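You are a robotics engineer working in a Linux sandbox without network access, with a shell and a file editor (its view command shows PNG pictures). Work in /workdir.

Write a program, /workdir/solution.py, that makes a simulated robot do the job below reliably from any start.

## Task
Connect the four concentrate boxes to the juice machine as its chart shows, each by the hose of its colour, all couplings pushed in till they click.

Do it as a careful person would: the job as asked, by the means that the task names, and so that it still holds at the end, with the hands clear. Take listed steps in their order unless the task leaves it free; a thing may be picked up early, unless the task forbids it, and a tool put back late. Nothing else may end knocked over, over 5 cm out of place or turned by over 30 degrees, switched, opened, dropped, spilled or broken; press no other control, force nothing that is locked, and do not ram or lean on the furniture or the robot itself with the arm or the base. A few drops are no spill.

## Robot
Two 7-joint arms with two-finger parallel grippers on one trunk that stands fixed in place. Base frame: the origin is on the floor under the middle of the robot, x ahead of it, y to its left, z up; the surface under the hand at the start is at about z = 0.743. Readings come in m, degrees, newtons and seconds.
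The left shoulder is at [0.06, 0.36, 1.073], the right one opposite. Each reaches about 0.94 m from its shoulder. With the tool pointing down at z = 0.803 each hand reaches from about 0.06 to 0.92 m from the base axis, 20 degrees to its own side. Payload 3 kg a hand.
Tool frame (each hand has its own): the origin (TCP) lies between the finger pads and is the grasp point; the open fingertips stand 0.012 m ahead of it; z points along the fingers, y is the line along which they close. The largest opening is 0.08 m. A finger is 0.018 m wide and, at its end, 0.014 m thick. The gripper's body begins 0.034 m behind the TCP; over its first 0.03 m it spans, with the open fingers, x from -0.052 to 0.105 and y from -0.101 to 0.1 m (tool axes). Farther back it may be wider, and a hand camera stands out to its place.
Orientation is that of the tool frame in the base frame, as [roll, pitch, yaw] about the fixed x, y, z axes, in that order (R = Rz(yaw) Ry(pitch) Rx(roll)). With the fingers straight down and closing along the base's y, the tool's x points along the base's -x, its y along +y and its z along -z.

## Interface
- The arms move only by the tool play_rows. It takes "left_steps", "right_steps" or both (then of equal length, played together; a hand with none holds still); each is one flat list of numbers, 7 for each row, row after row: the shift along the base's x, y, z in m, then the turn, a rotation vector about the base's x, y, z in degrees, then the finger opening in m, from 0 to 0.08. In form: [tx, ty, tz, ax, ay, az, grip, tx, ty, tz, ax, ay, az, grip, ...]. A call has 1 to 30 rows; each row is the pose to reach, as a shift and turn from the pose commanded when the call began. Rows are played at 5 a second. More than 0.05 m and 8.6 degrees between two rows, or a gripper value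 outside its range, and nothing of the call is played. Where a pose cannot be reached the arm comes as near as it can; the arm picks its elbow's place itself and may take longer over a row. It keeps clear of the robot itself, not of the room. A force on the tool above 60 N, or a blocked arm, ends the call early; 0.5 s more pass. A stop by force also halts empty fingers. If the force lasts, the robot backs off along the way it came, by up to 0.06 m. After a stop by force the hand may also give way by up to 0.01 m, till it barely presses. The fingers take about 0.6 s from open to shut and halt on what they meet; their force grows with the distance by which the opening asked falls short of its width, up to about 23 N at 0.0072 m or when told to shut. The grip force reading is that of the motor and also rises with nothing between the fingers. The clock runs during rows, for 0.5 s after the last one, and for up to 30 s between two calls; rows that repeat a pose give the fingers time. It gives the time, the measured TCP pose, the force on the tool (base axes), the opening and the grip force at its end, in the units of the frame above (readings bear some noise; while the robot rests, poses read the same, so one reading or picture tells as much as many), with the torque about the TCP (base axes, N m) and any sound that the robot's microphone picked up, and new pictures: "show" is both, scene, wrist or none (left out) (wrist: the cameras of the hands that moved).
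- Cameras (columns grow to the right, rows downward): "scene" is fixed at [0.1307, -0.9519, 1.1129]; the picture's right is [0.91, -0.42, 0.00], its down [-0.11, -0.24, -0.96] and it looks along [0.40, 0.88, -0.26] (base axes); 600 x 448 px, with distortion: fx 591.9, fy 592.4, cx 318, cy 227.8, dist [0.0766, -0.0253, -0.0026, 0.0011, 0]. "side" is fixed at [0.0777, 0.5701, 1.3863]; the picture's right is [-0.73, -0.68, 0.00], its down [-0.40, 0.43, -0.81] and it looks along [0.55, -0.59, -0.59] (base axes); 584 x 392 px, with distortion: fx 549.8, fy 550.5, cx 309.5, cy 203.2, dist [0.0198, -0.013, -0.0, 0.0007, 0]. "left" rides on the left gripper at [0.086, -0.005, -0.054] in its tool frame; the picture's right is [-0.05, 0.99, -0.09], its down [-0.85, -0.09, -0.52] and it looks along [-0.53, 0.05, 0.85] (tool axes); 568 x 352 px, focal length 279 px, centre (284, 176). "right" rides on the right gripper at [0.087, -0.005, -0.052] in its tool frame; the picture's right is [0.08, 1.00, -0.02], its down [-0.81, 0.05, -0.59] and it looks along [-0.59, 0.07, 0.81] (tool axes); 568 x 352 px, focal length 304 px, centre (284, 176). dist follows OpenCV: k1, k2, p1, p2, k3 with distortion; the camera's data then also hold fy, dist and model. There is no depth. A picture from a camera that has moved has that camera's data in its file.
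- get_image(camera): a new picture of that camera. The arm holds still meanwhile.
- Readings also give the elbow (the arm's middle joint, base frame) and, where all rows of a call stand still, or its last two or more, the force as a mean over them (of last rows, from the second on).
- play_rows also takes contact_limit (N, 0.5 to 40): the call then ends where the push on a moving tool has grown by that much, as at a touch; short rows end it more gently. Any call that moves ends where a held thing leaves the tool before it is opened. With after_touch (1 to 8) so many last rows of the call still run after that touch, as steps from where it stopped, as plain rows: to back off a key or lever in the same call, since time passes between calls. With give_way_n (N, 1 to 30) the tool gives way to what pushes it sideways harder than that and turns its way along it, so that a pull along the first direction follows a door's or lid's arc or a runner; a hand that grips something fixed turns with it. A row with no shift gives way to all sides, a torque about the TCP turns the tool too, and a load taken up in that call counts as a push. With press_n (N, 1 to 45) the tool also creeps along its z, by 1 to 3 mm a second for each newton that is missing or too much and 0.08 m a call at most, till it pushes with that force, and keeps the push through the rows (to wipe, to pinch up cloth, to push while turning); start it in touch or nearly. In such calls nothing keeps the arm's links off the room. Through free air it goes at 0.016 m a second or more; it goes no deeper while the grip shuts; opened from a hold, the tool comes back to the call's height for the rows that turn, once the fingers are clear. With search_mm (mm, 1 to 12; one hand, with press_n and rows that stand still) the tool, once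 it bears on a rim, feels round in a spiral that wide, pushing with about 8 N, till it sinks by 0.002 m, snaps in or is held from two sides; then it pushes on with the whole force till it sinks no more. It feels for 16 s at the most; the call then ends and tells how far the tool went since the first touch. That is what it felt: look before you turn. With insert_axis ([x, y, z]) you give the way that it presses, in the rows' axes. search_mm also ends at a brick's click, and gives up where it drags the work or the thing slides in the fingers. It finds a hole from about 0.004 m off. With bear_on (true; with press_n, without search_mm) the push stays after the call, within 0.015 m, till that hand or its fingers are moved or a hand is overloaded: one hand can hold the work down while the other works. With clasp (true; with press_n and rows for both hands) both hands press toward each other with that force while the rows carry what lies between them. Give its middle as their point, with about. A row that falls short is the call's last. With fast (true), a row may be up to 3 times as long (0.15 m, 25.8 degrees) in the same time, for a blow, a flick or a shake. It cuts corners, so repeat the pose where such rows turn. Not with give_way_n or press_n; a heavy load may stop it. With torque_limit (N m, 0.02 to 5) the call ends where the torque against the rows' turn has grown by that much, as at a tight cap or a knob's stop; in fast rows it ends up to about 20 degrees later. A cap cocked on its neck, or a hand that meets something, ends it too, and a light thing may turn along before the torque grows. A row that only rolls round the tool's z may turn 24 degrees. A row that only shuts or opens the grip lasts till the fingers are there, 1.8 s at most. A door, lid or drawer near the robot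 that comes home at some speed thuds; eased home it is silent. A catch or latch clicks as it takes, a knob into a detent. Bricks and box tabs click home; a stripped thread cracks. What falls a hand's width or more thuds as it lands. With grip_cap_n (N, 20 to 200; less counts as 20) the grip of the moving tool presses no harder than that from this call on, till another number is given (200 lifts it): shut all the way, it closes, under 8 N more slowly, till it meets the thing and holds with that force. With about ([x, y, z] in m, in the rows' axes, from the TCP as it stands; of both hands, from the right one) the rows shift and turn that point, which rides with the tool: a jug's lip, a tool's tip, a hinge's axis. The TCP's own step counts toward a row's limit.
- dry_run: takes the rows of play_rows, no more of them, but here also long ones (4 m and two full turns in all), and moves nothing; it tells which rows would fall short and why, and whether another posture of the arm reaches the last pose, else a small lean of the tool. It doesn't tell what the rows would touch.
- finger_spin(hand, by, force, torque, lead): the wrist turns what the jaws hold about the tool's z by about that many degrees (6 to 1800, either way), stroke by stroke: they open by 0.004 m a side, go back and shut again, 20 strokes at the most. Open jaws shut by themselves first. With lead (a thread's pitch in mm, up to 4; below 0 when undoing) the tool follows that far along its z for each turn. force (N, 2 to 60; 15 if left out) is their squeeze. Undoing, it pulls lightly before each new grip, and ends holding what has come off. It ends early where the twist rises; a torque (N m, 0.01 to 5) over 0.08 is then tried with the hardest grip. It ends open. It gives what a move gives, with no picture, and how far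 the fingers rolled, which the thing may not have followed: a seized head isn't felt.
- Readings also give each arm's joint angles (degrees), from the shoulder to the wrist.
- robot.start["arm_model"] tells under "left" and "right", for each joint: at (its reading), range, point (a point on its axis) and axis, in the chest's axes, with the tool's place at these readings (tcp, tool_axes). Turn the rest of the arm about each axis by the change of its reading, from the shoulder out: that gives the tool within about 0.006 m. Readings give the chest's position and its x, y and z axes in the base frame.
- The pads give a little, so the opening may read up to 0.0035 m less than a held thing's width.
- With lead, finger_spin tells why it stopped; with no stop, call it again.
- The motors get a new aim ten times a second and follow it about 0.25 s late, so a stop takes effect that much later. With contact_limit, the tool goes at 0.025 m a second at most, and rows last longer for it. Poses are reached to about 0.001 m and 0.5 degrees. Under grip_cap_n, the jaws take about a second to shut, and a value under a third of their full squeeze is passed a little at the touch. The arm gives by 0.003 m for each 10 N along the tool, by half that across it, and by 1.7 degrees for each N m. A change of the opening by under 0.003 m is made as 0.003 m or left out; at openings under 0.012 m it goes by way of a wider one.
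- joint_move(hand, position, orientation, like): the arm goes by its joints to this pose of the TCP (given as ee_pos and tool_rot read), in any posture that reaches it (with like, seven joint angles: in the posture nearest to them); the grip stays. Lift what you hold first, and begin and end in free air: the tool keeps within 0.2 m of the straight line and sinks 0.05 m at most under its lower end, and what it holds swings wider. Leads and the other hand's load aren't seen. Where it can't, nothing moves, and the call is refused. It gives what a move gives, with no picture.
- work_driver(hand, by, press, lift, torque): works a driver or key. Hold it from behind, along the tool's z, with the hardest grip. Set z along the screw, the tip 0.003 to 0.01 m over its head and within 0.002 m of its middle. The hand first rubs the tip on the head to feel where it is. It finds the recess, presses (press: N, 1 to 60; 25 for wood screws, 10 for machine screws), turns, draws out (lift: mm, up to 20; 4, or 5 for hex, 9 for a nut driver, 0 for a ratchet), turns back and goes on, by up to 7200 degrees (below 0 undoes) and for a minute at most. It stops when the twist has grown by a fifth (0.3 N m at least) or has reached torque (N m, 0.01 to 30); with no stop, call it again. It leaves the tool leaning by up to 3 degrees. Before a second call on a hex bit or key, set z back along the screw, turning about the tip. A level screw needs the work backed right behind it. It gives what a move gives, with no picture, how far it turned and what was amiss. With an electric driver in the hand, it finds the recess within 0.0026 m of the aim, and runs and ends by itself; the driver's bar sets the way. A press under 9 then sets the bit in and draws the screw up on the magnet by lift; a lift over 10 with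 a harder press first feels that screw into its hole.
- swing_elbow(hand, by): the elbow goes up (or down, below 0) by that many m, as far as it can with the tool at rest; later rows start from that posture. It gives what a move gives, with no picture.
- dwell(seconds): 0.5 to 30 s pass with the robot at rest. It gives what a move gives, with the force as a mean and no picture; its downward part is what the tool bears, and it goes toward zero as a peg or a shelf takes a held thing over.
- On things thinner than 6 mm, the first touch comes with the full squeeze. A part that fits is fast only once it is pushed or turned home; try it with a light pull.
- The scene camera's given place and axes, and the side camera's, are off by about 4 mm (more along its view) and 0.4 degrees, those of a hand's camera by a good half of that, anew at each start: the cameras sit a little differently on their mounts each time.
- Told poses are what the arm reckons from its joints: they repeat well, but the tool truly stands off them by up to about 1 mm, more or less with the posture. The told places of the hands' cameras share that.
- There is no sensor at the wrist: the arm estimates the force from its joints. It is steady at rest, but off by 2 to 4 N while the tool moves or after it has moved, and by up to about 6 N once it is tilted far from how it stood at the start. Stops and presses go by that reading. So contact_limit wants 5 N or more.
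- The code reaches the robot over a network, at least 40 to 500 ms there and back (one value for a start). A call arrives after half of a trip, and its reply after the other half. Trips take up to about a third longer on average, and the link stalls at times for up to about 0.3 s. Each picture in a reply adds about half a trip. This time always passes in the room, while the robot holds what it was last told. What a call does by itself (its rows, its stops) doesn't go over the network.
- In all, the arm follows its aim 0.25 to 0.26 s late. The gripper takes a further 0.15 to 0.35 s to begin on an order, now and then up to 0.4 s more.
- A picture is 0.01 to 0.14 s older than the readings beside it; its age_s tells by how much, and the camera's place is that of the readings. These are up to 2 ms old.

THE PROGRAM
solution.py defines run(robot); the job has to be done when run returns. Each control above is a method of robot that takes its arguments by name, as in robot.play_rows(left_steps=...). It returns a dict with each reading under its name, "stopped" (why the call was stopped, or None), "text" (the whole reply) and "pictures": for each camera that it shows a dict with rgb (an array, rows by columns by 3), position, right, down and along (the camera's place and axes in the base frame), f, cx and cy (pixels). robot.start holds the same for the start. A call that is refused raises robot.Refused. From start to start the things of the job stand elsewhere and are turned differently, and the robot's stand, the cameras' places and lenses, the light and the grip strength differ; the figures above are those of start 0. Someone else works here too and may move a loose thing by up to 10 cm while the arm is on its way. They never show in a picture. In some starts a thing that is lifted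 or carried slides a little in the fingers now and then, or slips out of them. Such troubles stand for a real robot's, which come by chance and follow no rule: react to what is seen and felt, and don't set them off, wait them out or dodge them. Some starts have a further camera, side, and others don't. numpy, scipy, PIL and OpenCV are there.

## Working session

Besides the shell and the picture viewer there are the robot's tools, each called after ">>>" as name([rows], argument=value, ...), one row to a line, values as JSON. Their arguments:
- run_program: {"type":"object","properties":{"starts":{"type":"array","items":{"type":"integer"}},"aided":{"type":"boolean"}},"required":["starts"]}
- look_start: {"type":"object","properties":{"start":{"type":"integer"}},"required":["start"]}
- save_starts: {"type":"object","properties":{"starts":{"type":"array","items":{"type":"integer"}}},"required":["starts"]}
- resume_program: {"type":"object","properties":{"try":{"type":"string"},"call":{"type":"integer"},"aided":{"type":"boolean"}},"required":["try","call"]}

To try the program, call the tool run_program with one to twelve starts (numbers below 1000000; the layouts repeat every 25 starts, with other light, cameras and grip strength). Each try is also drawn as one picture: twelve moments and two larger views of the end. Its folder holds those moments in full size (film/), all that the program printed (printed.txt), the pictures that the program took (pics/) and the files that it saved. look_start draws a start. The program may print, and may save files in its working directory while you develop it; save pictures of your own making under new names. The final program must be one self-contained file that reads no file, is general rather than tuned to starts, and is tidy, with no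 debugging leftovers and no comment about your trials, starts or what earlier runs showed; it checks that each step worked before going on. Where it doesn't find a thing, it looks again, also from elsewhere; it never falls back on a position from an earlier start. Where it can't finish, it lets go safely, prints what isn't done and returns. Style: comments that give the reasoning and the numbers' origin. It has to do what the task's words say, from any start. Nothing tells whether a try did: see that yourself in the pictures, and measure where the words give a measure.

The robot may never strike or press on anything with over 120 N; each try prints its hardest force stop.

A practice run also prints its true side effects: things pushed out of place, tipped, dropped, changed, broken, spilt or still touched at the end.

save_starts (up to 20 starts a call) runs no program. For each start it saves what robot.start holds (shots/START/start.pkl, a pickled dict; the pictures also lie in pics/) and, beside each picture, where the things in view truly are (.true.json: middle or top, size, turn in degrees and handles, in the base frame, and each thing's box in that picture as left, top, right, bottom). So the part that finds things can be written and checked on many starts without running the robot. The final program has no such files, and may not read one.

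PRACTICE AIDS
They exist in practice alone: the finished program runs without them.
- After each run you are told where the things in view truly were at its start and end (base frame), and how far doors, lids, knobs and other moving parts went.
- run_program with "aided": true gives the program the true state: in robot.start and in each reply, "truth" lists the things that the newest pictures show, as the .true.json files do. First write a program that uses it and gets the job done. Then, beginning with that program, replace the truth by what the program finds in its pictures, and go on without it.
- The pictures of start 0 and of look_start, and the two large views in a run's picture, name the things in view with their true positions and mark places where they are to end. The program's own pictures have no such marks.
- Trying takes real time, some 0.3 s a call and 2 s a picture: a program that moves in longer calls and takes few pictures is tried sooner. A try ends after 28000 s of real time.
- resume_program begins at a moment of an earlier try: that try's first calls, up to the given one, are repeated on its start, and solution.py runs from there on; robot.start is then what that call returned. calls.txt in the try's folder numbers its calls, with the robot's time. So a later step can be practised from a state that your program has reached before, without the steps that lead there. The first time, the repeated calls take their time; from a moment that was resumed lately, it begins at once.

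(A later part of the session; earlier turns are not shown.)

View /workdir/view/b.png

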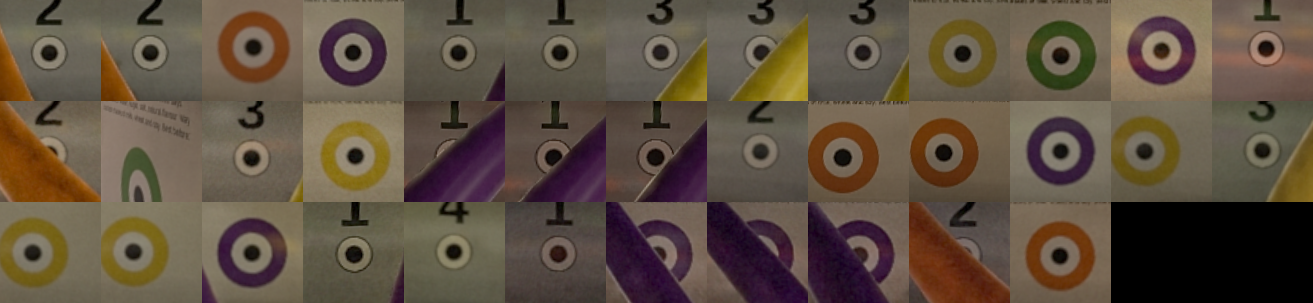

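```bash
cd /workdir && ls && wc -l src/* && cat src/a_head.py src/b_see.py
```

```text
dev
pics
runs
shots
solution.py
src
start0
view
  105 src/a_head.py
  245 src/b_see.py
  130 src/c_move.py
  177 src/d_push.py
   25 src/dev_tail.py
  184 src/e_bench.py
  118 src/f_grip.py
  146 src/g_job.py
 1130 total
"""Connect four concentrate boxes to the juice machine, each by the hose of its colour."""
import itertools
from dataclasses import dataclass

import cv2
import numpy as np
from scipy import ndimage
from scipy.spatial.transform import Rotation

UP = np.array([0.0, 0.0, 1.0])
HANDS = {"left": 1, "right": -1}  # the sign of y on each hand's side
COLOURS = ("orange", "yellow", "green", "purple")  # by rising hue

# Sizes of the parts in m, by triangulation from the hand cameras and by touch.
BOX_DEPTH, BOX_WIDTH, BOX_HEIGHT = 0.16, 0.105, 0.188
HOLE_HEIGHT = 0.05  # of ports and box sockets alike
HEX_LENGTH, HEX_WIDTH, NIPPLE_LENGTH = 0.030, 0.018, 0.016
HOSE_LENGTH, HOSE_WIDTH = 0.52, 0.007

# Once the machine is found, everything is reckoned in its frame: the origin lies on the table
# under the middle of the port block's face, x leads into the machine and y to the left.
PORT_Y = (0.087, 0.029, -0.029, -0.087)  # ports 1 to 4
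ROW_Z = (0.325, 0.271, 0.217, 0.163)  # chart rows 1 to 4
CHART_X = 0.049
RAIL_X, RAIL_END_Y = 0.162, 0.46  # the fixed rail behind the boxes
EDGE_X, EDGE_Y = -0.333, 0.6  # the table's front and side edges
# Outlines on the table are rectangles: x, y, heading, half length, half width.
CABINET = np.array([0.249, 0, 0, 0.2, 0.154])
PORT_BLOCK = np.array([0.025, 0, 0, 0.025, 0.124])


# ---------------------------------------------------------------------------------- geometry

def direction(heading):
    """The level unit vector at a heading in degrees, or at each of many."""
    angle = np.radians(heading)
    return np.stack([np.cos(angle), np.sin(angle), np.zeros_like(angle)], -1)


def heading_of(vector):
    return np.degrees(np.arctan2(vector[..., 1], vector[..., 0]))


def wrap(angle, period=360):
    return (angle + period / 2) % period - period / 2


def steps(low, high, step):
    """From low to high, both included."""
    return np.arange(low, high + step / 2, step)


def ramp(value, low, high):
    return np.clip((value - low) / (high - low), 0, 1)


@dataclass
class Frame:
    """An upright frame: a place and a heading in degrees."""
    origin: np.ndarray
    heading: float = 0.0

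    @property
    def axes(self):
        return np.array([direction(self.heading), direction(self.heading + 90), UP])

    def world(self, points):
        return self.origin + np.asarray(points) @ self.axes

    def local(self, points):
        return (np.asarray(points) - self.origin) @ self.axes.T


def grid(x, y, z):
    """All points with these coordinates; two ranges and one number make a plane."""
    return np.squeeze(np.stack(np.meshgrid(x, y, z, indexing="ij"), -1))


def rectangle(place, heading, back, front, half_width):
    """The outline that reaches from back to front of a place along a heading; also for arrays."""
    middle = place[..., :2] + direction(heading)[..., :2] * (front + back) / 2
    parts = (middle[..., 0], middle[..., 1], heading, (front - back) / 2, half_width)
    return np.stack(np.broadcast_arrays(*parts), -1)


def box_outline(place, heading):
    return rectangle(place, heading, -BOX_DEPTH / 2, BOX_DEPTH / 2, BOX_WIDTH / 2)


def gap(outlines, obstacles):
    """The gap from each outline to the nearest obstacle, along the best separating axis; below 0
    where they overlap."""
    def beyond_sides(one, other):
        x, y, heading, length, width = np.moveaxis(one, -1, 0)
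        dx, dy = other[..., 0] - x, other[..., 1] - y
        own, turn = np.radians(heading), np.radians(other[..., 2] - heading)
        cos, sin = np.abs(np.cos(turn)), np.abs(np.sin(turn))
        return np.maximum(
            np.abs(dx * np.cos(own) + dy * np.sin(own)) - length - other[..., 3] * cos - other[..., 4] * sin,
            np.abs(dy * np.cos(own) - dx * np.sin(own)) - width - other[..., 3] * sin - other[..., 4] * cos)

    return np.min([np.maximum(beyond_sides(outlines, obstacle), beyond_sides(obstacle, outlines))
                   for obstacle in obstacles], 0)


# ------------------------------------------------------------------------------------ seeing

class View:
    """A hand camera's picture that can be read at points given in a frame."""

    def __init__(self, picture, frame, cast=1.0):
        self.position = frame.local(picture["position"])
        self.axes = np.array([picture["right"], picture["down"], picture["along"]]) @ frame.axes.T
        self.focal, self.centre = picture["f"], np.array([picture["cx"], picture["cy"]])
        rgb = np.asarray(picture["rgb"], np.float32)
        # The colour cast is divided out, less so near 255, where clipping has already removed it.
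        self.rgb = np.float32(rgb / (cast + (1 - cast) * (rgb / 255) ** 12))
        self.layers = colour_layers(self.rgb)

    def pixels(self, points):
        seen = (np.asarray(points) - self.position) @ self.axes.T
        return seen[..., :2] / np.maximum(seen[..., 2:], 1e-3) * self.focal + self.centre

    def read(self, points, image=None):
        """The picture, or a layer of its size, at a grid of points; 0 where out of view."""
        at = np.float32(self.pixels(points))
        return cv2.remap(self.rgb if image is None else image, at, None, cv2.INTER_LINEAR)

    def distance(self, points):
        """How far points are; 10 m more outside the picture or in its last quarter, where the
        fingers are."""
        share = self.pixels(points) / self.rgb.shape[1::-1]
        hidden = ((share < 0) | (share > [1, 0.75])).any(-1)
        return np.linalg.norm(points - self.position, axis=-1) + 10 * hidden

    def blank(self, corners):
        """Take a convex thing out of the colour layers."""
        pixels = np.clip(self.pixels(corners.reshape(-1, 3)), -20000, 20000)
        for layer in self.layers.values():
            cv2.fillConvexPoly(layer, cv2.convexHull(np.int32(pixels)), 0)


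def nearest_view(views, point):
    return min(views, key=lambda view: np.linalg.norm(view.position - point))


def paint_at(views, colours, points):
    """How clearly a grid of points has one of these colours, each in the nearest view of it."""
    nearest = np.argmin([view.distance(points) for view in views], 0)
    return np.choose(nearest, [view.read(points, sum(view.layers[name] for name in colours)) for view in views])


def colour_layers(rgb):
    """For each colour, from 0 to 1, how clearly each pixel has it."""
    hue, saturation, value = cv2.split(cv2.cvtColor(rgb, cv2.COLOR_RGB2HSV))
    vivid = ramp(saturation, 0.08, 0.33) * ramp(saturation * value, 15, 40)
    # Floor tiles and bare cardboard are faintly warm, so warm colours have to be stronger.
    warm = ramp(saturation, 0.12, 0.42) * ramp(saturation * value, 35, 65) * (hue > 10) * (hue < 75)
    # Bright light shifts orange toward yellow, so the border between them rises with it.
    yellow = ramp(hue - 8.5 * ramp(value, 120, 220), 33, 39)
    layers = (warm * (1 - yellow), warm * yellow,
              vivid * (hue >= 75) * (hue < 150), vivid * (hue > 250) * (hue < 320))
    return dict(zip(COLOURS, np.float32(layers)))


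def colour_cast(view):
    """A camera's colour cast, from the grey steel of the table."""
    table = view.read(grid(steps(-0.32, -0.08, 0.004), steps(-0.55, 0.55, 0.004), 0))
    high, low = table.max(2), table.min(2)
    grey = table[(low > 0.6 * high) & (high > 60) & (high < 235)]
    return np.median(grey / grey.mean(1, keepdims=True), 0) if len(grey) else 1.0


def main_hue(rgb):
    """The hue of a patch's paint; lettering covers less than half of it."""
    hue, saturation, value = cv2.split(cv2.cvtColor(rgb, cv2.COLOR_RGB2HSV))
    purity = saturation * value / (value + 40)
    return np.median(hue[purity >= np.median(purity)])


def by_hue(hues):
    """Which of four hues is each colour's, by their order; None unless they are four distinct ones."""
    if len(hues) != len(COLOURS) or np.diff(np.sort(hues)).min() < 8:
        return None
    return dict(zip(COLOURS, np.argsort(hues)))


def match(image, template, mask=None):
    """Normalised correlation of a template at each place where it lies wholly in the image."""
    mask = None if mask is None else np.uint8(mask)
    score = cv2.matchTemplate(image, np.float32(template), cv2.TM_CCOEFF_NORMED, mask=mask)
    return np.where(np.abs(score) <= 1, score, 0)


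def cover(image, template):
    """The image's mean under a template, at the same places as match."""
    return cv2.matchTemplate(image, np.float32(template / template.sum()), cv2.TM_CCORR)


def peaks(score, cells_apart, least):
    return np.argwhere((score == ndimage.maximum_filter(score, int(cells_apart))) & (score > least))


def distinct(fits, apart):
    """Of (score, frame) pairs, best first, those that don't lie near a better one."""
    kept = []
    for score, frame in sorted(fits, key=lambda fit: -fit[0]):
        if all(np.linalg.norm(frame.origin - other.origin) > apart for _, other in kept):
            kept.append((score, frame))
    return kept


def best_of(fits):
    """The frame of the best of some (score, frame) pairs; None if there are none."""
    return max(fits, key=lambda fit: fit[0], default=(0, None))[1]


def padded(offsets, span):
    """The range that a template of this span covers when shifted by each of the offsets."""
    return offsets[0] + span[0] + (span[1] - span[0]) * np.arange(len(offsets) + len(span) - 1)


def fit_chart(views, guess, turns, xs, y_reach, z_reach, step):
    """Machine frames near a guess in which the chart's pattern of ink fits, with their scores."""
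    y, z = steps(-0.14, 0.14, step), steps(0.133, 0.359, step)
    Y, Z = np.meshgrid(y, z, indexing="ij")
    off_row = np.min([np.abs(Z - row) for row in ROW_Z], 0)
    off_number, off_label = np.abs(Y - 0.1105), np.abs(Y + 0.056)
    ink = (off_row < 0.0225) & ((off_number < 0.0215) | (off_label < 0.078))
    ink |= (off_row < 0.005) & (np.abs(Y) < 0.13) | (Z > 0.356)  # joining lines, heading
    lettering = (off_row < 0.019) & ((off_number < 0.015) | (off_label < 0.052))
    ys, zs = steps(-y_reach, y_reach, step), steps(-z_reach, z_reach, step)
    paleness = [view.rgb.min(2) for view in views]  # every ink is dark in some channel
    for turn, x in itertools.product(turns, xs):
        frame = Frame(guess.origin, guess.heading + turn)
        plane = frame.world(grid(CHART_X + x, padded(ys, y), padded(zs, z)))
        score = np.mean([match(view.read(plane, pale), ~ink, ~lettering)
                         for view, pale in zip(views, paleness)], 0)
        for i, j in peaks(score, 0.05 / step, 0.45):
            yield score[i, j], Frame(frame.world([x, ys[i], zs[j]]), frame.heading)


def find_machine(views):
    """The machine's frame, or None if its chart isn't seen."""
    ahead = Frame(np.array([0.78, 0.0, 0.743]))  # within reach, at the told height of the table
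    rough = best_of(fit_chart(views, ahead, steps(-30, 30, 6), steps(-0.24, 0.24, 0.012), 0.6, 0.03, 0.005))
    if rough is None:
        return None
    fine = fit_chart(views, rough, steps(-5, 5, 0.5), steps(-0.012, 0.012, 0.002), 0.012, 0.009, 0.0015)
    return best_of(fit for fit in fine if fit[0] > 0.6)


def read_chart(views):
    """The index of the port for each colour, or None if the labels aren't clear."""
    labels = [grid(CHART_X, steps(-0.13, 0.018, 0.002), z + steps(-0.019, 0.019, 0.002)) for z in ROW_Z]
    return by_hue([main_hue(np.vstack([view.read(label) for view in views])) for label in labels])


def fit_boxes(view, guess, turns, reach, step):
    """Frames near a guess in which a box's top, coloured with a white tape along it, fits."""
    x, y = steps(-0.088, 0.088, step), steps(-0.06, 0.06, step)
    X, Y = np.meshgrid(x, y, indexing="ij")
    top, middle = (np.abs(X) < BOX_DEPTH / 2) & (np.abs(Y) < BOX_WIDTH / 2), np.abs(Y) < 0.021
    shifts = steps(-reach, reach, step)
    # The light comes from above, so a top is paler than the sides, but much brighter.
    value, paleness = view.rgb.max(2), view.rgb.min(2)
    paint = ramp(value - paleness, 10, 45) * value
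    for turn in turns:
        frame = Frame(guess.origin, guess.heading + turn)
        plane = frame.world(grid(padded(shifts, x), padded(shifts, y), BOX_HEIGHT))
        painted, pale = view.read(plane, paint), view.read(plane, paleness)
        score = (match(painted, top & ~middle) + match(pale, top & middle, top | middle)) / 2
        score *= ramp(cover(painted, top & ~middle), 0, 80)
        for i, j in peaks(score, 0.1 / step, 0.45):
            yield score[i, j], Frame(frame.world([shifts[i], shifts[j], 0]), frame.heading)


def box_hue(view, box):
    """A number that orders boxes as their colours. Glare blurs the tops' orange and yellow, which
    the sides keep apart at 24 and 44 degrees; other hues there may be reflections."""
    x, y, _ = box.local(view.position)
    across, band = steps(-0.045, 0.045, 0.003), steps(0.115, 0.175, 0.003)
    side = (grid(np.sign(x) * BOX_DEPTH / 2, across, band) if abs(x) > abs(y)
            else grid(across, np.sign(y) * BOX_WIDTH / 2, band))
    top = grid(across, [-0.045, -0.037, -0.03, 0.03, 0.037, 0.045], BOX_HEIGHT)
    top_hue, side_hue = (main_hue(view.read(box.world(patch))) for patch in (top, side))
    return max(top_hue, 60) + min(side_hue, 45)


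def find_boxes(views):
    """By colour, the frame under each box's middle, with x from its socket to its back; None
    unless all four are seen."""
    rough = [fit for view in views
             for fit in fit_boxes(view, Frame(np.zeros(3)), steps(-90, 80, 10), 0.7, 0.008)]
    fine = [fit for _, guess in distinct(rough, 0.1)[:6]
            for fit in fit_boxes(nearest_view(views, guess.origin), guess, steps(-10, 10, 1), 0.018, 0.001)]
    # A box's ends look alike from above; the socket is in the one toward the table's front.
    boxes = [Frame(box.origin, wrap(box.heading, 180)) for score, box in distinct(fine, 0.1)[:4] if score > 0.6]
    order = by_hue([box_hue(nearest_view(views, box.origin), box) for box in boxes])
    log('boxes', ' | '.join('%.2f h%.0f %.3f %.3f %.0f' % (s, box_hue(nearest_view(views, b.origin), b), *b.origin[:2], wrap(b.heading, 180)) for s, b in sorted(distinct(fine, .1), key=lambda f: -f[1].origin[1])))  #dev
    return order and {colour: boxes[index] for colour, index in order.items()}


def fit_couplings(view, colour, middle, headings, x_reach, y_reach, step):
    """Frames in a level area in which a coupling of a colour fits, with their scores. A
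    coupling's frame lies in the middle of its hexagon and heads for the nipple."""
    span = steps(-0.042, 0.042, step)
    xs, ys = steps(-x_reach, x_reach, step), steps(-y_reach, y_reach, step)
    image = view.read(middle + grid(padded(xs, span), padded(ys, span), 0), view.layers[colour])
    scores = []
    for heading in headings:
        X, Y, _ = np.moveaxis(Frame(np.zeros(3), heading).local(grid(span, span, 0)), -1, 0)
        hexagon = ramp(HEX_LENGTH / 2 - np.abs(X), -step, step) * ramp(0.0102 - np.abs(Y), -step, step)
        # Behind the hexagon come 10 mm of bare ferrule, then the hose; the nipple is white.
        hose = (X < -0.025) * ramp(HOSE_WIDTH / 2 - np.abs(Y), -0.002, 0.002)
        near = (X > -0.04) & (X < 0.034) & (np.abs(Y) < np.where(np.abs(X) < 0.024, 0.017, 0.008))
        near &= (np.abs(X) > 0.015) | (np.abs(Y) > 0.004)  # the upper flat may glare white
        scores.append(match(image, hexagon + hose, near) * ramp(cover(image, hexagon * near), 0.1, 0.3))
    best, which = np.max(scores, 0), np.argmax(scores, 0)
    for i, j in peaks(best, 0.03 / step, 0.55):
        yield best[i, j], Frame(middle + [xs[i], ys[j], 0], headings[which[i, j]])


def trace_hose(views, colour, coupling):
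    """Points 1 cm apart from a coupling's middle along its hose, as far as that is seen."""
    points = list(coupling.world(grid(-steps(0, 0.03, 0.01), 0, 0)))
    heading, unseen = coupling.heading + 180, 0
    turns, ahead = steps(-45, 45, 3), steps(0.006, 0.03, 0.003)
    while len(points) < 100 * HOSE_LENGTH and unseen < 5:  # other hoses hide a few cm at most
        rays = points[-1] + direction(heading + turns)[:, None] * ahead[:, None]
        support = np.average(paint_at(views, [colour], rays), 1, 1 / ahead) - np.abs(turns) / 300
        unseen = 0 if support.max() > 0.2 else unseen + 1
        heading += 0 if unseen else turns[support.argmax()]
        points.append(points[-1] + 0.01 * direction(heading))
    return np.array(points[:len(points) - unseen])


def find_hole(view, guess):
    """The port or socket near a guess, or None: both are a pale ring of 23 mm round a dark hole."""
    step = 0.0005
    span, ys, zs = (steps(-reach, reach, step) for reach in (0.014, 0.015, 0.008))
    radius = np.hypot(*np.meshgrid(span, span))
    ring = ramp(radius, 0.004, 0.006) * ramp(radius, 0.0125, 0.0105)
    face = view.read(guess.world(grid(0, padded(ys, span), padded(zs, span))), view.rgb.min(2))
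    score = match(face, ring, radius < 0.014)
    log('hole %.2f' % score.max(), [(round(ys[i], 4), round(zs[j], 4)) for i, j in np.argwhere(score == score.max())])  #dev
    return best_of((score[i, j], Frame(guess.world([0, ys[i], 0]), guess.heading))
                   for i, j in peaks(score, len(ys), 0.55))
```

```bash
cd /workdir && cat src/c_move.py src/d_push.py
```

```text
# ------------------------------------------------------------------------------------ moving

FINGERS_DOWN = Rotation.from_euler("y", 180, degrees=True)


@dataclass
class Pose:
    """A tool pose. The fingers point down and lean by tilt toward the heading, by roll to its
    left; they close across the heading, and the camera trails behind."""
    at: np.ndarray
    heading: float
    tilt: float = 0.0
    roll: float = 0.0

    @property
    def rotation(self):
        angles = [self.heading, -self.tilt, self.roll]
        return Rotation.from_euler("ZYX", angles, degrees=True) * FINGERS_DOWN

    def shifted(self, by):
        return Pose(self.at + by, self.heading, self.tilt, self.roll)

    def at_height(self, z):
        return self.shifted((z - self.at[2]) * UP)

    def way_to(self, goal, step):
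        """Poses up to the goal, at most step m and 8 degrees apart (a row may turn 8.6)."""
        start, end = (np.array([*pose.at, pose.heading, pose.tilt, pose.roll]) for pose in (self, goal))
        change = end - start
        turn = np.hypot(abs(change[3]) + abs(change[5]), change[4])
        count = int(max(np.linalg.norm(change[:3]) / step, turn / 8)) + 1
        return [Pose(row[:3], *row[3:]) for row in np.linspace(start, end, count + 1)[1:]]


def camera_pose(place, heading, tilt):
    """The tool pose that puts the hand's camera at a place."""
    pose = Pose(np.asarray(place), heading, tilt)
    return pose.shifted(-pose.rotation.apply([0.086, -0.005, -0.053]))


class Arms:
    """The robot, moved by poses in a frame, with its latest readings."""

    def __init__(self, robot):
        self.robot, self.last = robot, robot.start
        self.model = robot.start["arm_model"]
        self.frame = Frame(np.zeros(3))
        self.opening = dict.fromkeys(HANDS, 0.08)
        self.clicks = 0

    def pose(self, hand):
        rotation = Rotation.from_euler("xyz", self.last[f"{hand}_tool_rot"], degrees=True)
        heading, pitch, roll = (rotation * FINGERS_DOWN.inv()).as_euler("ZYX", degrees=True)
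        at = self.frame.local(self.last[f"{hand}_ee_pos"])
        return Pose(at, self.unwound(hand, at, heading - self.frame.heading), -pitch, roll)

    def gap(self, hand):
        return self.last[f"{hand}_finger_gap"]

    def force(self, hand):
        return self.frame.axes @ self.last[f"{hand}_force"]

    def shoulder(self, hand):
        return self.frame.local(np.add(self.last["chest position"], self.model[hand]["point"][0]))

    def easy_heading(self, hand, at):
        """The heading at which the wrist's last joint is in mid range: with the fingers down, that
        joint reads the heading less the bearing from the shoulder, mirrored on the right."""
        return HANDS[hand] * np.mean(self.model[hand]["range"][-1]) + heading_of(at - self.shoulder(hand))

    def unwound(self, hand, at, heading):
        """The same heading, as the number that the wrist gets to without passing its limit."""
        easy = self.easy_heading(hand, at)
        return easy + wrap(heading - easy)

    def reserve(self, hand, at, heading, tilt):
        """How far inside the arm's reach poses lie, in m; a degree of the wrist counts as 1 mm.
        The lengths and angles are those of the arm's model, with the elbow up."""
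        lean = np.radians(tilt)
        flange = at - 0.207 * (np.sin(lean) * direction(heading) - np.cos(lean) * UP)
        twist = np.abs(wrap(heading - self.easy_heading(hand, flange)))
        span = flange - self.shoulder(hand)
        outward = np.arctan(np.tan(lean) * np.cos(np.radians(heading - heading_of(span))))
        ahead = np.hypot(span[..., 0], span[..., 1]) - 0.088 * np.cos(outward)
        down = 0.088 * np.sin(outward) - span[..., 2]
        stretch = np.hypot(ahead, down)  # to the wrist, by an upper arm of 0.327 and a forearm of 0.393
        slope = np.arctan2(down, ahead) + np.arccos(np.minimum(1, (stretch + 0.0475 / stretch) / 0.786))
        bend = np.degrees(slope + outward) + 12 - 90  # backward, from the forearm's axis
        return np.min([0.703 - stretch, stretch - 0.22, (152 - twist) / 1000, (28 - bend) / 1000], 0)

    def play(self, paths, step=0.045, hold=0, **options):
        """Take each hand through its poses, then rest for hold rows. False if it was stopped."""
        rows = {}
        for hand, path in paths.items():
            rows[hand] = [self.pose(hand)]
            for goal in path:
                goal = Pose(goal.at, self.unwound(hand, goal.at, goal.heading), goal.tilt, goal.roll)
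                rows[hand] += rows[hand][-1].way_to(goal, step)
        count = max(map(len, rows.values())) + hold
        # 20 rows a call keep its whole turn under the 180 degrees that a rotation vector can tell.
        for first in range(1, count, 20):
            call = {}
            for hand, poses in rows.items():
                poses = poses + poses[-1:] * (count - len(poses))
                start = poses[first - 1]
                call[f"{hand}_steps"] = [
                    float(number) for pose in poses[first:first + 20] for number in (
                        *(pose.at - start.at) @ self.frame.axes,
                        *(pose.rotation * start.rotation.inv()).as_rotvec(degrees=True) @ self.frame.axes,
                        self.opening[hand])]
            self.last = self.robot.play_rows(**call, **options)
            trace_call(self, paths, options, first + 20 >= count)  #dev
            self.clicks += any("heard" in line and "snap" in line for line in self.last["text"].splitlines())
            if self.last["stopped"]:
                return False
        return True

    def move(self, hand, *path, **options):
        return self.play({hand: path}, **options)

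    def grip(self, hand, opening):
        self.opening[hand] = opening
        self.move(hand, hold=1)

    def picture(self, hand):
        reply = self.robot.get_image(camera=hand)
        trace_picture(self, hand, reply)  #dev
        return reply["pictures"][hand]


# ------------------------------------------------------------------- planning pushes on boxes
# A box slides at 8 to 17 N and a coupling takes up to 20 N to click, so each box has to stand
# square against the rail. It is too wide to grip; the shut fingertips push it there.

# Tilt and height of the pushing tool: low, or else with the gripper's body above the boxes and
# only the fingers beside them. A push above 0.1 m could tip a box over its long edge.
PUSH_STYLES = ((42, 0.10), (42, 0.14), (25, 0.178), (8, 0.172))
PUSH_STEP = 0.005
FRICTION_RADIUS = 0.095  # a box bears on its corners
LONGEST_SPAN = 0.44  # from port to socket; the hose is 0.52 m long and needs two bends


@dataclass
class Push:
    colour: str
    hand: str
    path: list  # of tool poses, from the first touch on
    result: Frame
    effort: float


def is_backed(place, heading, turn=2, play=0.005):
    """Whether a box stands square against the rail."""
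    return (np.abs(heading) < turn) & (place[..., 0] > RAIL_X - BOX_DEPTH / 2 - play)


def slot_limits(port):
    """Between which y a box has the rail behind it and is in reach of its hose."""
    return np.clip(PORT_Y[port] + np.array([-1, 1]) * LONGEST_SPAN, 0.025 - RAIL_END_Y, RAIL_END_Y - 0.025)


def is_ready(box, port):
    """Whether a box may stay as it is, allowing for the cameras' errors."""
    low, high = slot_limits(port)
    return is_backed(box.origin, box.heading, 3.5, 0.015) and low - 0.012 < box.origin[1] < high + 0.012


def cross(a, b):
    return a[..., 0] * b[..., 1] - a[..., 1] * b[..., 0]


def turned(points, heading):
    return points[..., :1] * direction(heading) + points[..., 1:2] * direction(heading + 90)


def hind_corner(heading):
    """From a box's middle to its corner nearest to the rail."""
    return (BOX_DEPTH * direction(heading) + BOX_WIDTH * direction(heading - np.copysign(90, heading))) / 2


def slide(box, contacts, forces):
    """Places and headings, step by step, of a box that is pushed slowly at each of some points in
    some direction (both in its own frame), and whether it still moves freely. It moves along the
    sum of the forces and turns by their torque over the square of the friction radius."""
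    place, heading = np.tile(box.origin, (len(forces), 1)), np.full(len(forces), float(box.heading))
    track = [(place, heading, np.full(len(forces), True))]
    for _ in range(44):
        force, arm = direction(heading + forces), turned(contacts, heading)
        spin = cross(arm, force) / FRICTION_RADIUS ** 2
        corner = hind_corner(heading)
        # With that corner past the rail's end, the end meets the box's back, or nothing stops it.
        past = np.maximum(0, np.abs((place + corner)[:, 1]) - RAIL_END_Y + 0.008) * np.sign(place[:, 1])
        missed = past * heading > 0
        corner -= (past * ~missed)[:, None] * direction(heading + 90)
        on_rail = (place + corner)[:, 0] > RAIL_X
        # The rail holds the hindmost corner still, or lets it slip with a friction of one half.
        lever = np.cross(UP, corner) / FRICTION_RADIUS
        speed = force + np.cross(UP, corner) * spin[:, None]
        holding = lever * ((lever * speed).sum(1) / (1 + (lever ** 2).sum(1)))[:, None] - speed
        way = direction(180 + np.clip(wrap(heading_of(holding) - 180), -27, 27))
        size = -speed[:, 0] / (way[:, 0] + lever[:, 0] * (lever * way).sum(1))
        reaction = way * (np.maximum(size, 0) * (on_rail & ~missed))[:, None]
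        shift, spin = force + reaction, spin + cross(corner, reaction) / FRICTION_RADIUS ** 2
        advance = np.linalg.norm(shift + np.cross(UP, arm) * spin[:, None], axis=1)
        free = (advance > 0.4) & ~(on_rail & missed & (speed[:, 0] > 0))
        scale = PUSH_STEP / np.maximum(advance, 0.4)
        place, heading = place + shift * scale[:, None], heading + np.degrees(spin * scale)
        track.append((place, heading, free))
    return map(np.array, zip(*track))


def work_left(colour, place, heading, others, ports):
    """About how many pushes a box still needs."""
    def slot(place, heading):  # pushed on its front, it slides to the rail and turns about its corner
        x, y, _ = np.moveaxis(place + hind_corner(heading), -1, 0)
        return y + (RAIL_X - x) * np.sin(np.radians(heading)) + np.copysign(BOX_WIDTH / 2, heading)

    y = slot(place, heading)
    allowed = np.clip(np.copysign(np.maximum(np.abs(y), CABINET[4] + BOX_WIDTH / 2), y), *slot_limits(ports[colour]))
    astray = np.abs(y - allowed)
    done = is_backed(place, heading) & (astray < 0.005)
    for other in others:  # a box that still has to turn needs more room
        astray += np.maximum(0, BOX_WIDTH + np.abs(heading) / 3000 - np.abs(allowed - slot(other.origin, other.heading)))
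    return np.where(done, 0, 1.5 + np.abs(heading) / 30 + astray / 0.03)


def good_pushes(arms, colour, boxes, ports, count=10):
    """The most promising pushes on one box that keep box and hand clear of everything else."""
    faces, contacts, slants = [], [], []
    for face, share, slant in itertools.product((0, 90, -90), (-1, -0.5, 0, 0.5, 1), (-36, -18, 0, 18, 36)):
        depth, width = (BOX_DEPTH, BOX_WIDTH) if face % 180 == 0 else (BOX_WIDTH, BOX_DEPTH)
        contacts.append(turned(np.array([-depth / 2, share * (width / 2 - 0.018)]), face))
        faces.append(face)
        slants.append(slant)
    faces, contacts, slants = np.array(faces), np.array(contacts), np.array(slants)
    place, heading, free = slide(boxes[colour], contacts, faces + slants)
    others = [box for name, box in boxes.items() if name != colour]
    obstacles = [box_outline(box.origin, box.heading) for box in others] + [CABINET]
    # Where there is no other way, a box may nudge its neighbour aside or glance off the machine.
    overlap = np.maximum.accumulate(np.maximum(0, 0.004 - gap(box_outline(place, heading), obstacles + [PORT_BLOCK])))
    free &= (overlap < 0.035) & (np.abs(heading) < 85)
    free &= (np.abs(place[..., 1]) < np.maximum(EDGE_Y - 0.1, np.abs(place[0, :, 1]) + 0.001))
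    touch, facing = place + turned(contacts, heading), heading + faces
    travel = PUSH_STEP * np.arange(len(place))[:, None]
    left = work_left(colour, place, heading, others, ports)
    hand = "left" if boxes[colour].origin[1] > 0 else "right"
    options = []
    for (tilt, height), skew in itertools.product(PUSH_STYLES, (-30, 0, 30)):
        aim = facing + skew
        # A skewed hand touches with one corner of its fingertips, 0.012 m to the side.
        at = touch - fingertip_lead(tilt) * direction(aim) + 0.012 * np.sign(skew) * direction(aim + 90) + height * UP
        body = rectangle(at, aim, -0.125 - tilt / 1500, body_lead(tilt), 0.102)
        wrist = rectangle(at, aim, -0.07 - tilt / 320, 0, 0.07)
        fingers = rectangle(at, aim, -0.03 - tilt / 2500, 0.012, 0.018)
        clear = gap(body if height < 0.17 else fingers, obstacles) > 0.005
        clear &= np.minimum(gap(body, [CABINET]), gap(wrist, [CABINET])) > 0.012
        clear &= (height <= 0.1) | (faces == 0)
        if skew and height < 0.17:
            clear &= gap(body, [box_outline(place, heading)]) > 0.003
        possible = np.logical_and.accumulate(free & clear & (arms.reserve(hand, at, aim, tilt) > 0))
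        effort = 1 + 2 * travel + (np.abs(slants) + abs(skew)) / 150 + 2 * (height - 0.1) + overlap / 0.025
        # Pushes shorter than the cameras' error might not touch at all.
        total = np.where(possible & ((travel > 0.012) | (left == 0)), left + effort, np.inf)
        options += [(total[end, k], k, end, at, aim, tilt, effort[end, k])
                    for k, end in enumerate(total.argmin(0)) if np.isfinite(total[end, k])]
    pushes = {}
    for _, k, end, at, aim, tilt, effort in sorted(options, key=lambda option: option[0]):
        # One push for each face and sense of turning keeps the choice varied.
        kind = (faces[k], np.round((heading[end, k] - heading[0, k]) / 15), np.round(place[end, k, 1] / 0.025))
        if kind not in pushes and len(pushes) < count:
            path = [Pose(at[i, k], aim[i, k], tilt) for i in range(end + 1)]
            pushes[kind] = Push(colour, hand, path, Frame(place[end, k], heading[end, k]), effort)
    return pushes.values()


def fingertip_lead(tilt):
    """How far the fingertips' front edge stands ahead of the TCP."""
    return 0.012 * np.sin(np.radians(tilt)) + 0.009 * np.cos(np.radians(tilt))


def body_lead(tilt):
    """The same for the gripper's body; its foremost edge was found by touch."""
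    return 0.052 * np.cos(np.radians(tilt)) - 0.044 * np.sin(np.radians(tilt))


def plan_pushes(arms, boxes, movable, ports):
    """A short series of pushes that backs the movable boxes, or gets nearest to it: a beam search."""
    def left(state):
        return sum(work_left(colour, state[colour].origin, state[colour].heading,
                             [box for name, box in state.items() if name != colour], ports)
                   for colour in movable)

    def cost(node):
        return 1.5 * left(node[1]) + sum(push.effort for push in node[0])

    beam, seen = [([], boxes)], []
    for _ in range(6):
        grown = [(pushes + [push], {**state, colour: push.result})
                 for pushes, state in beam for colour in movable
                 for push in good_pushes(arms, colour, state, ports)]
        beam = sorted(grown, key=cost)[:8]
        seen += beam
        if not beam or left(beam[0][1]) == 0:
            break
    return min(seen, key=lambda node: (left(node[1]) > 0, cost(node)), default=([], None))[0]
```

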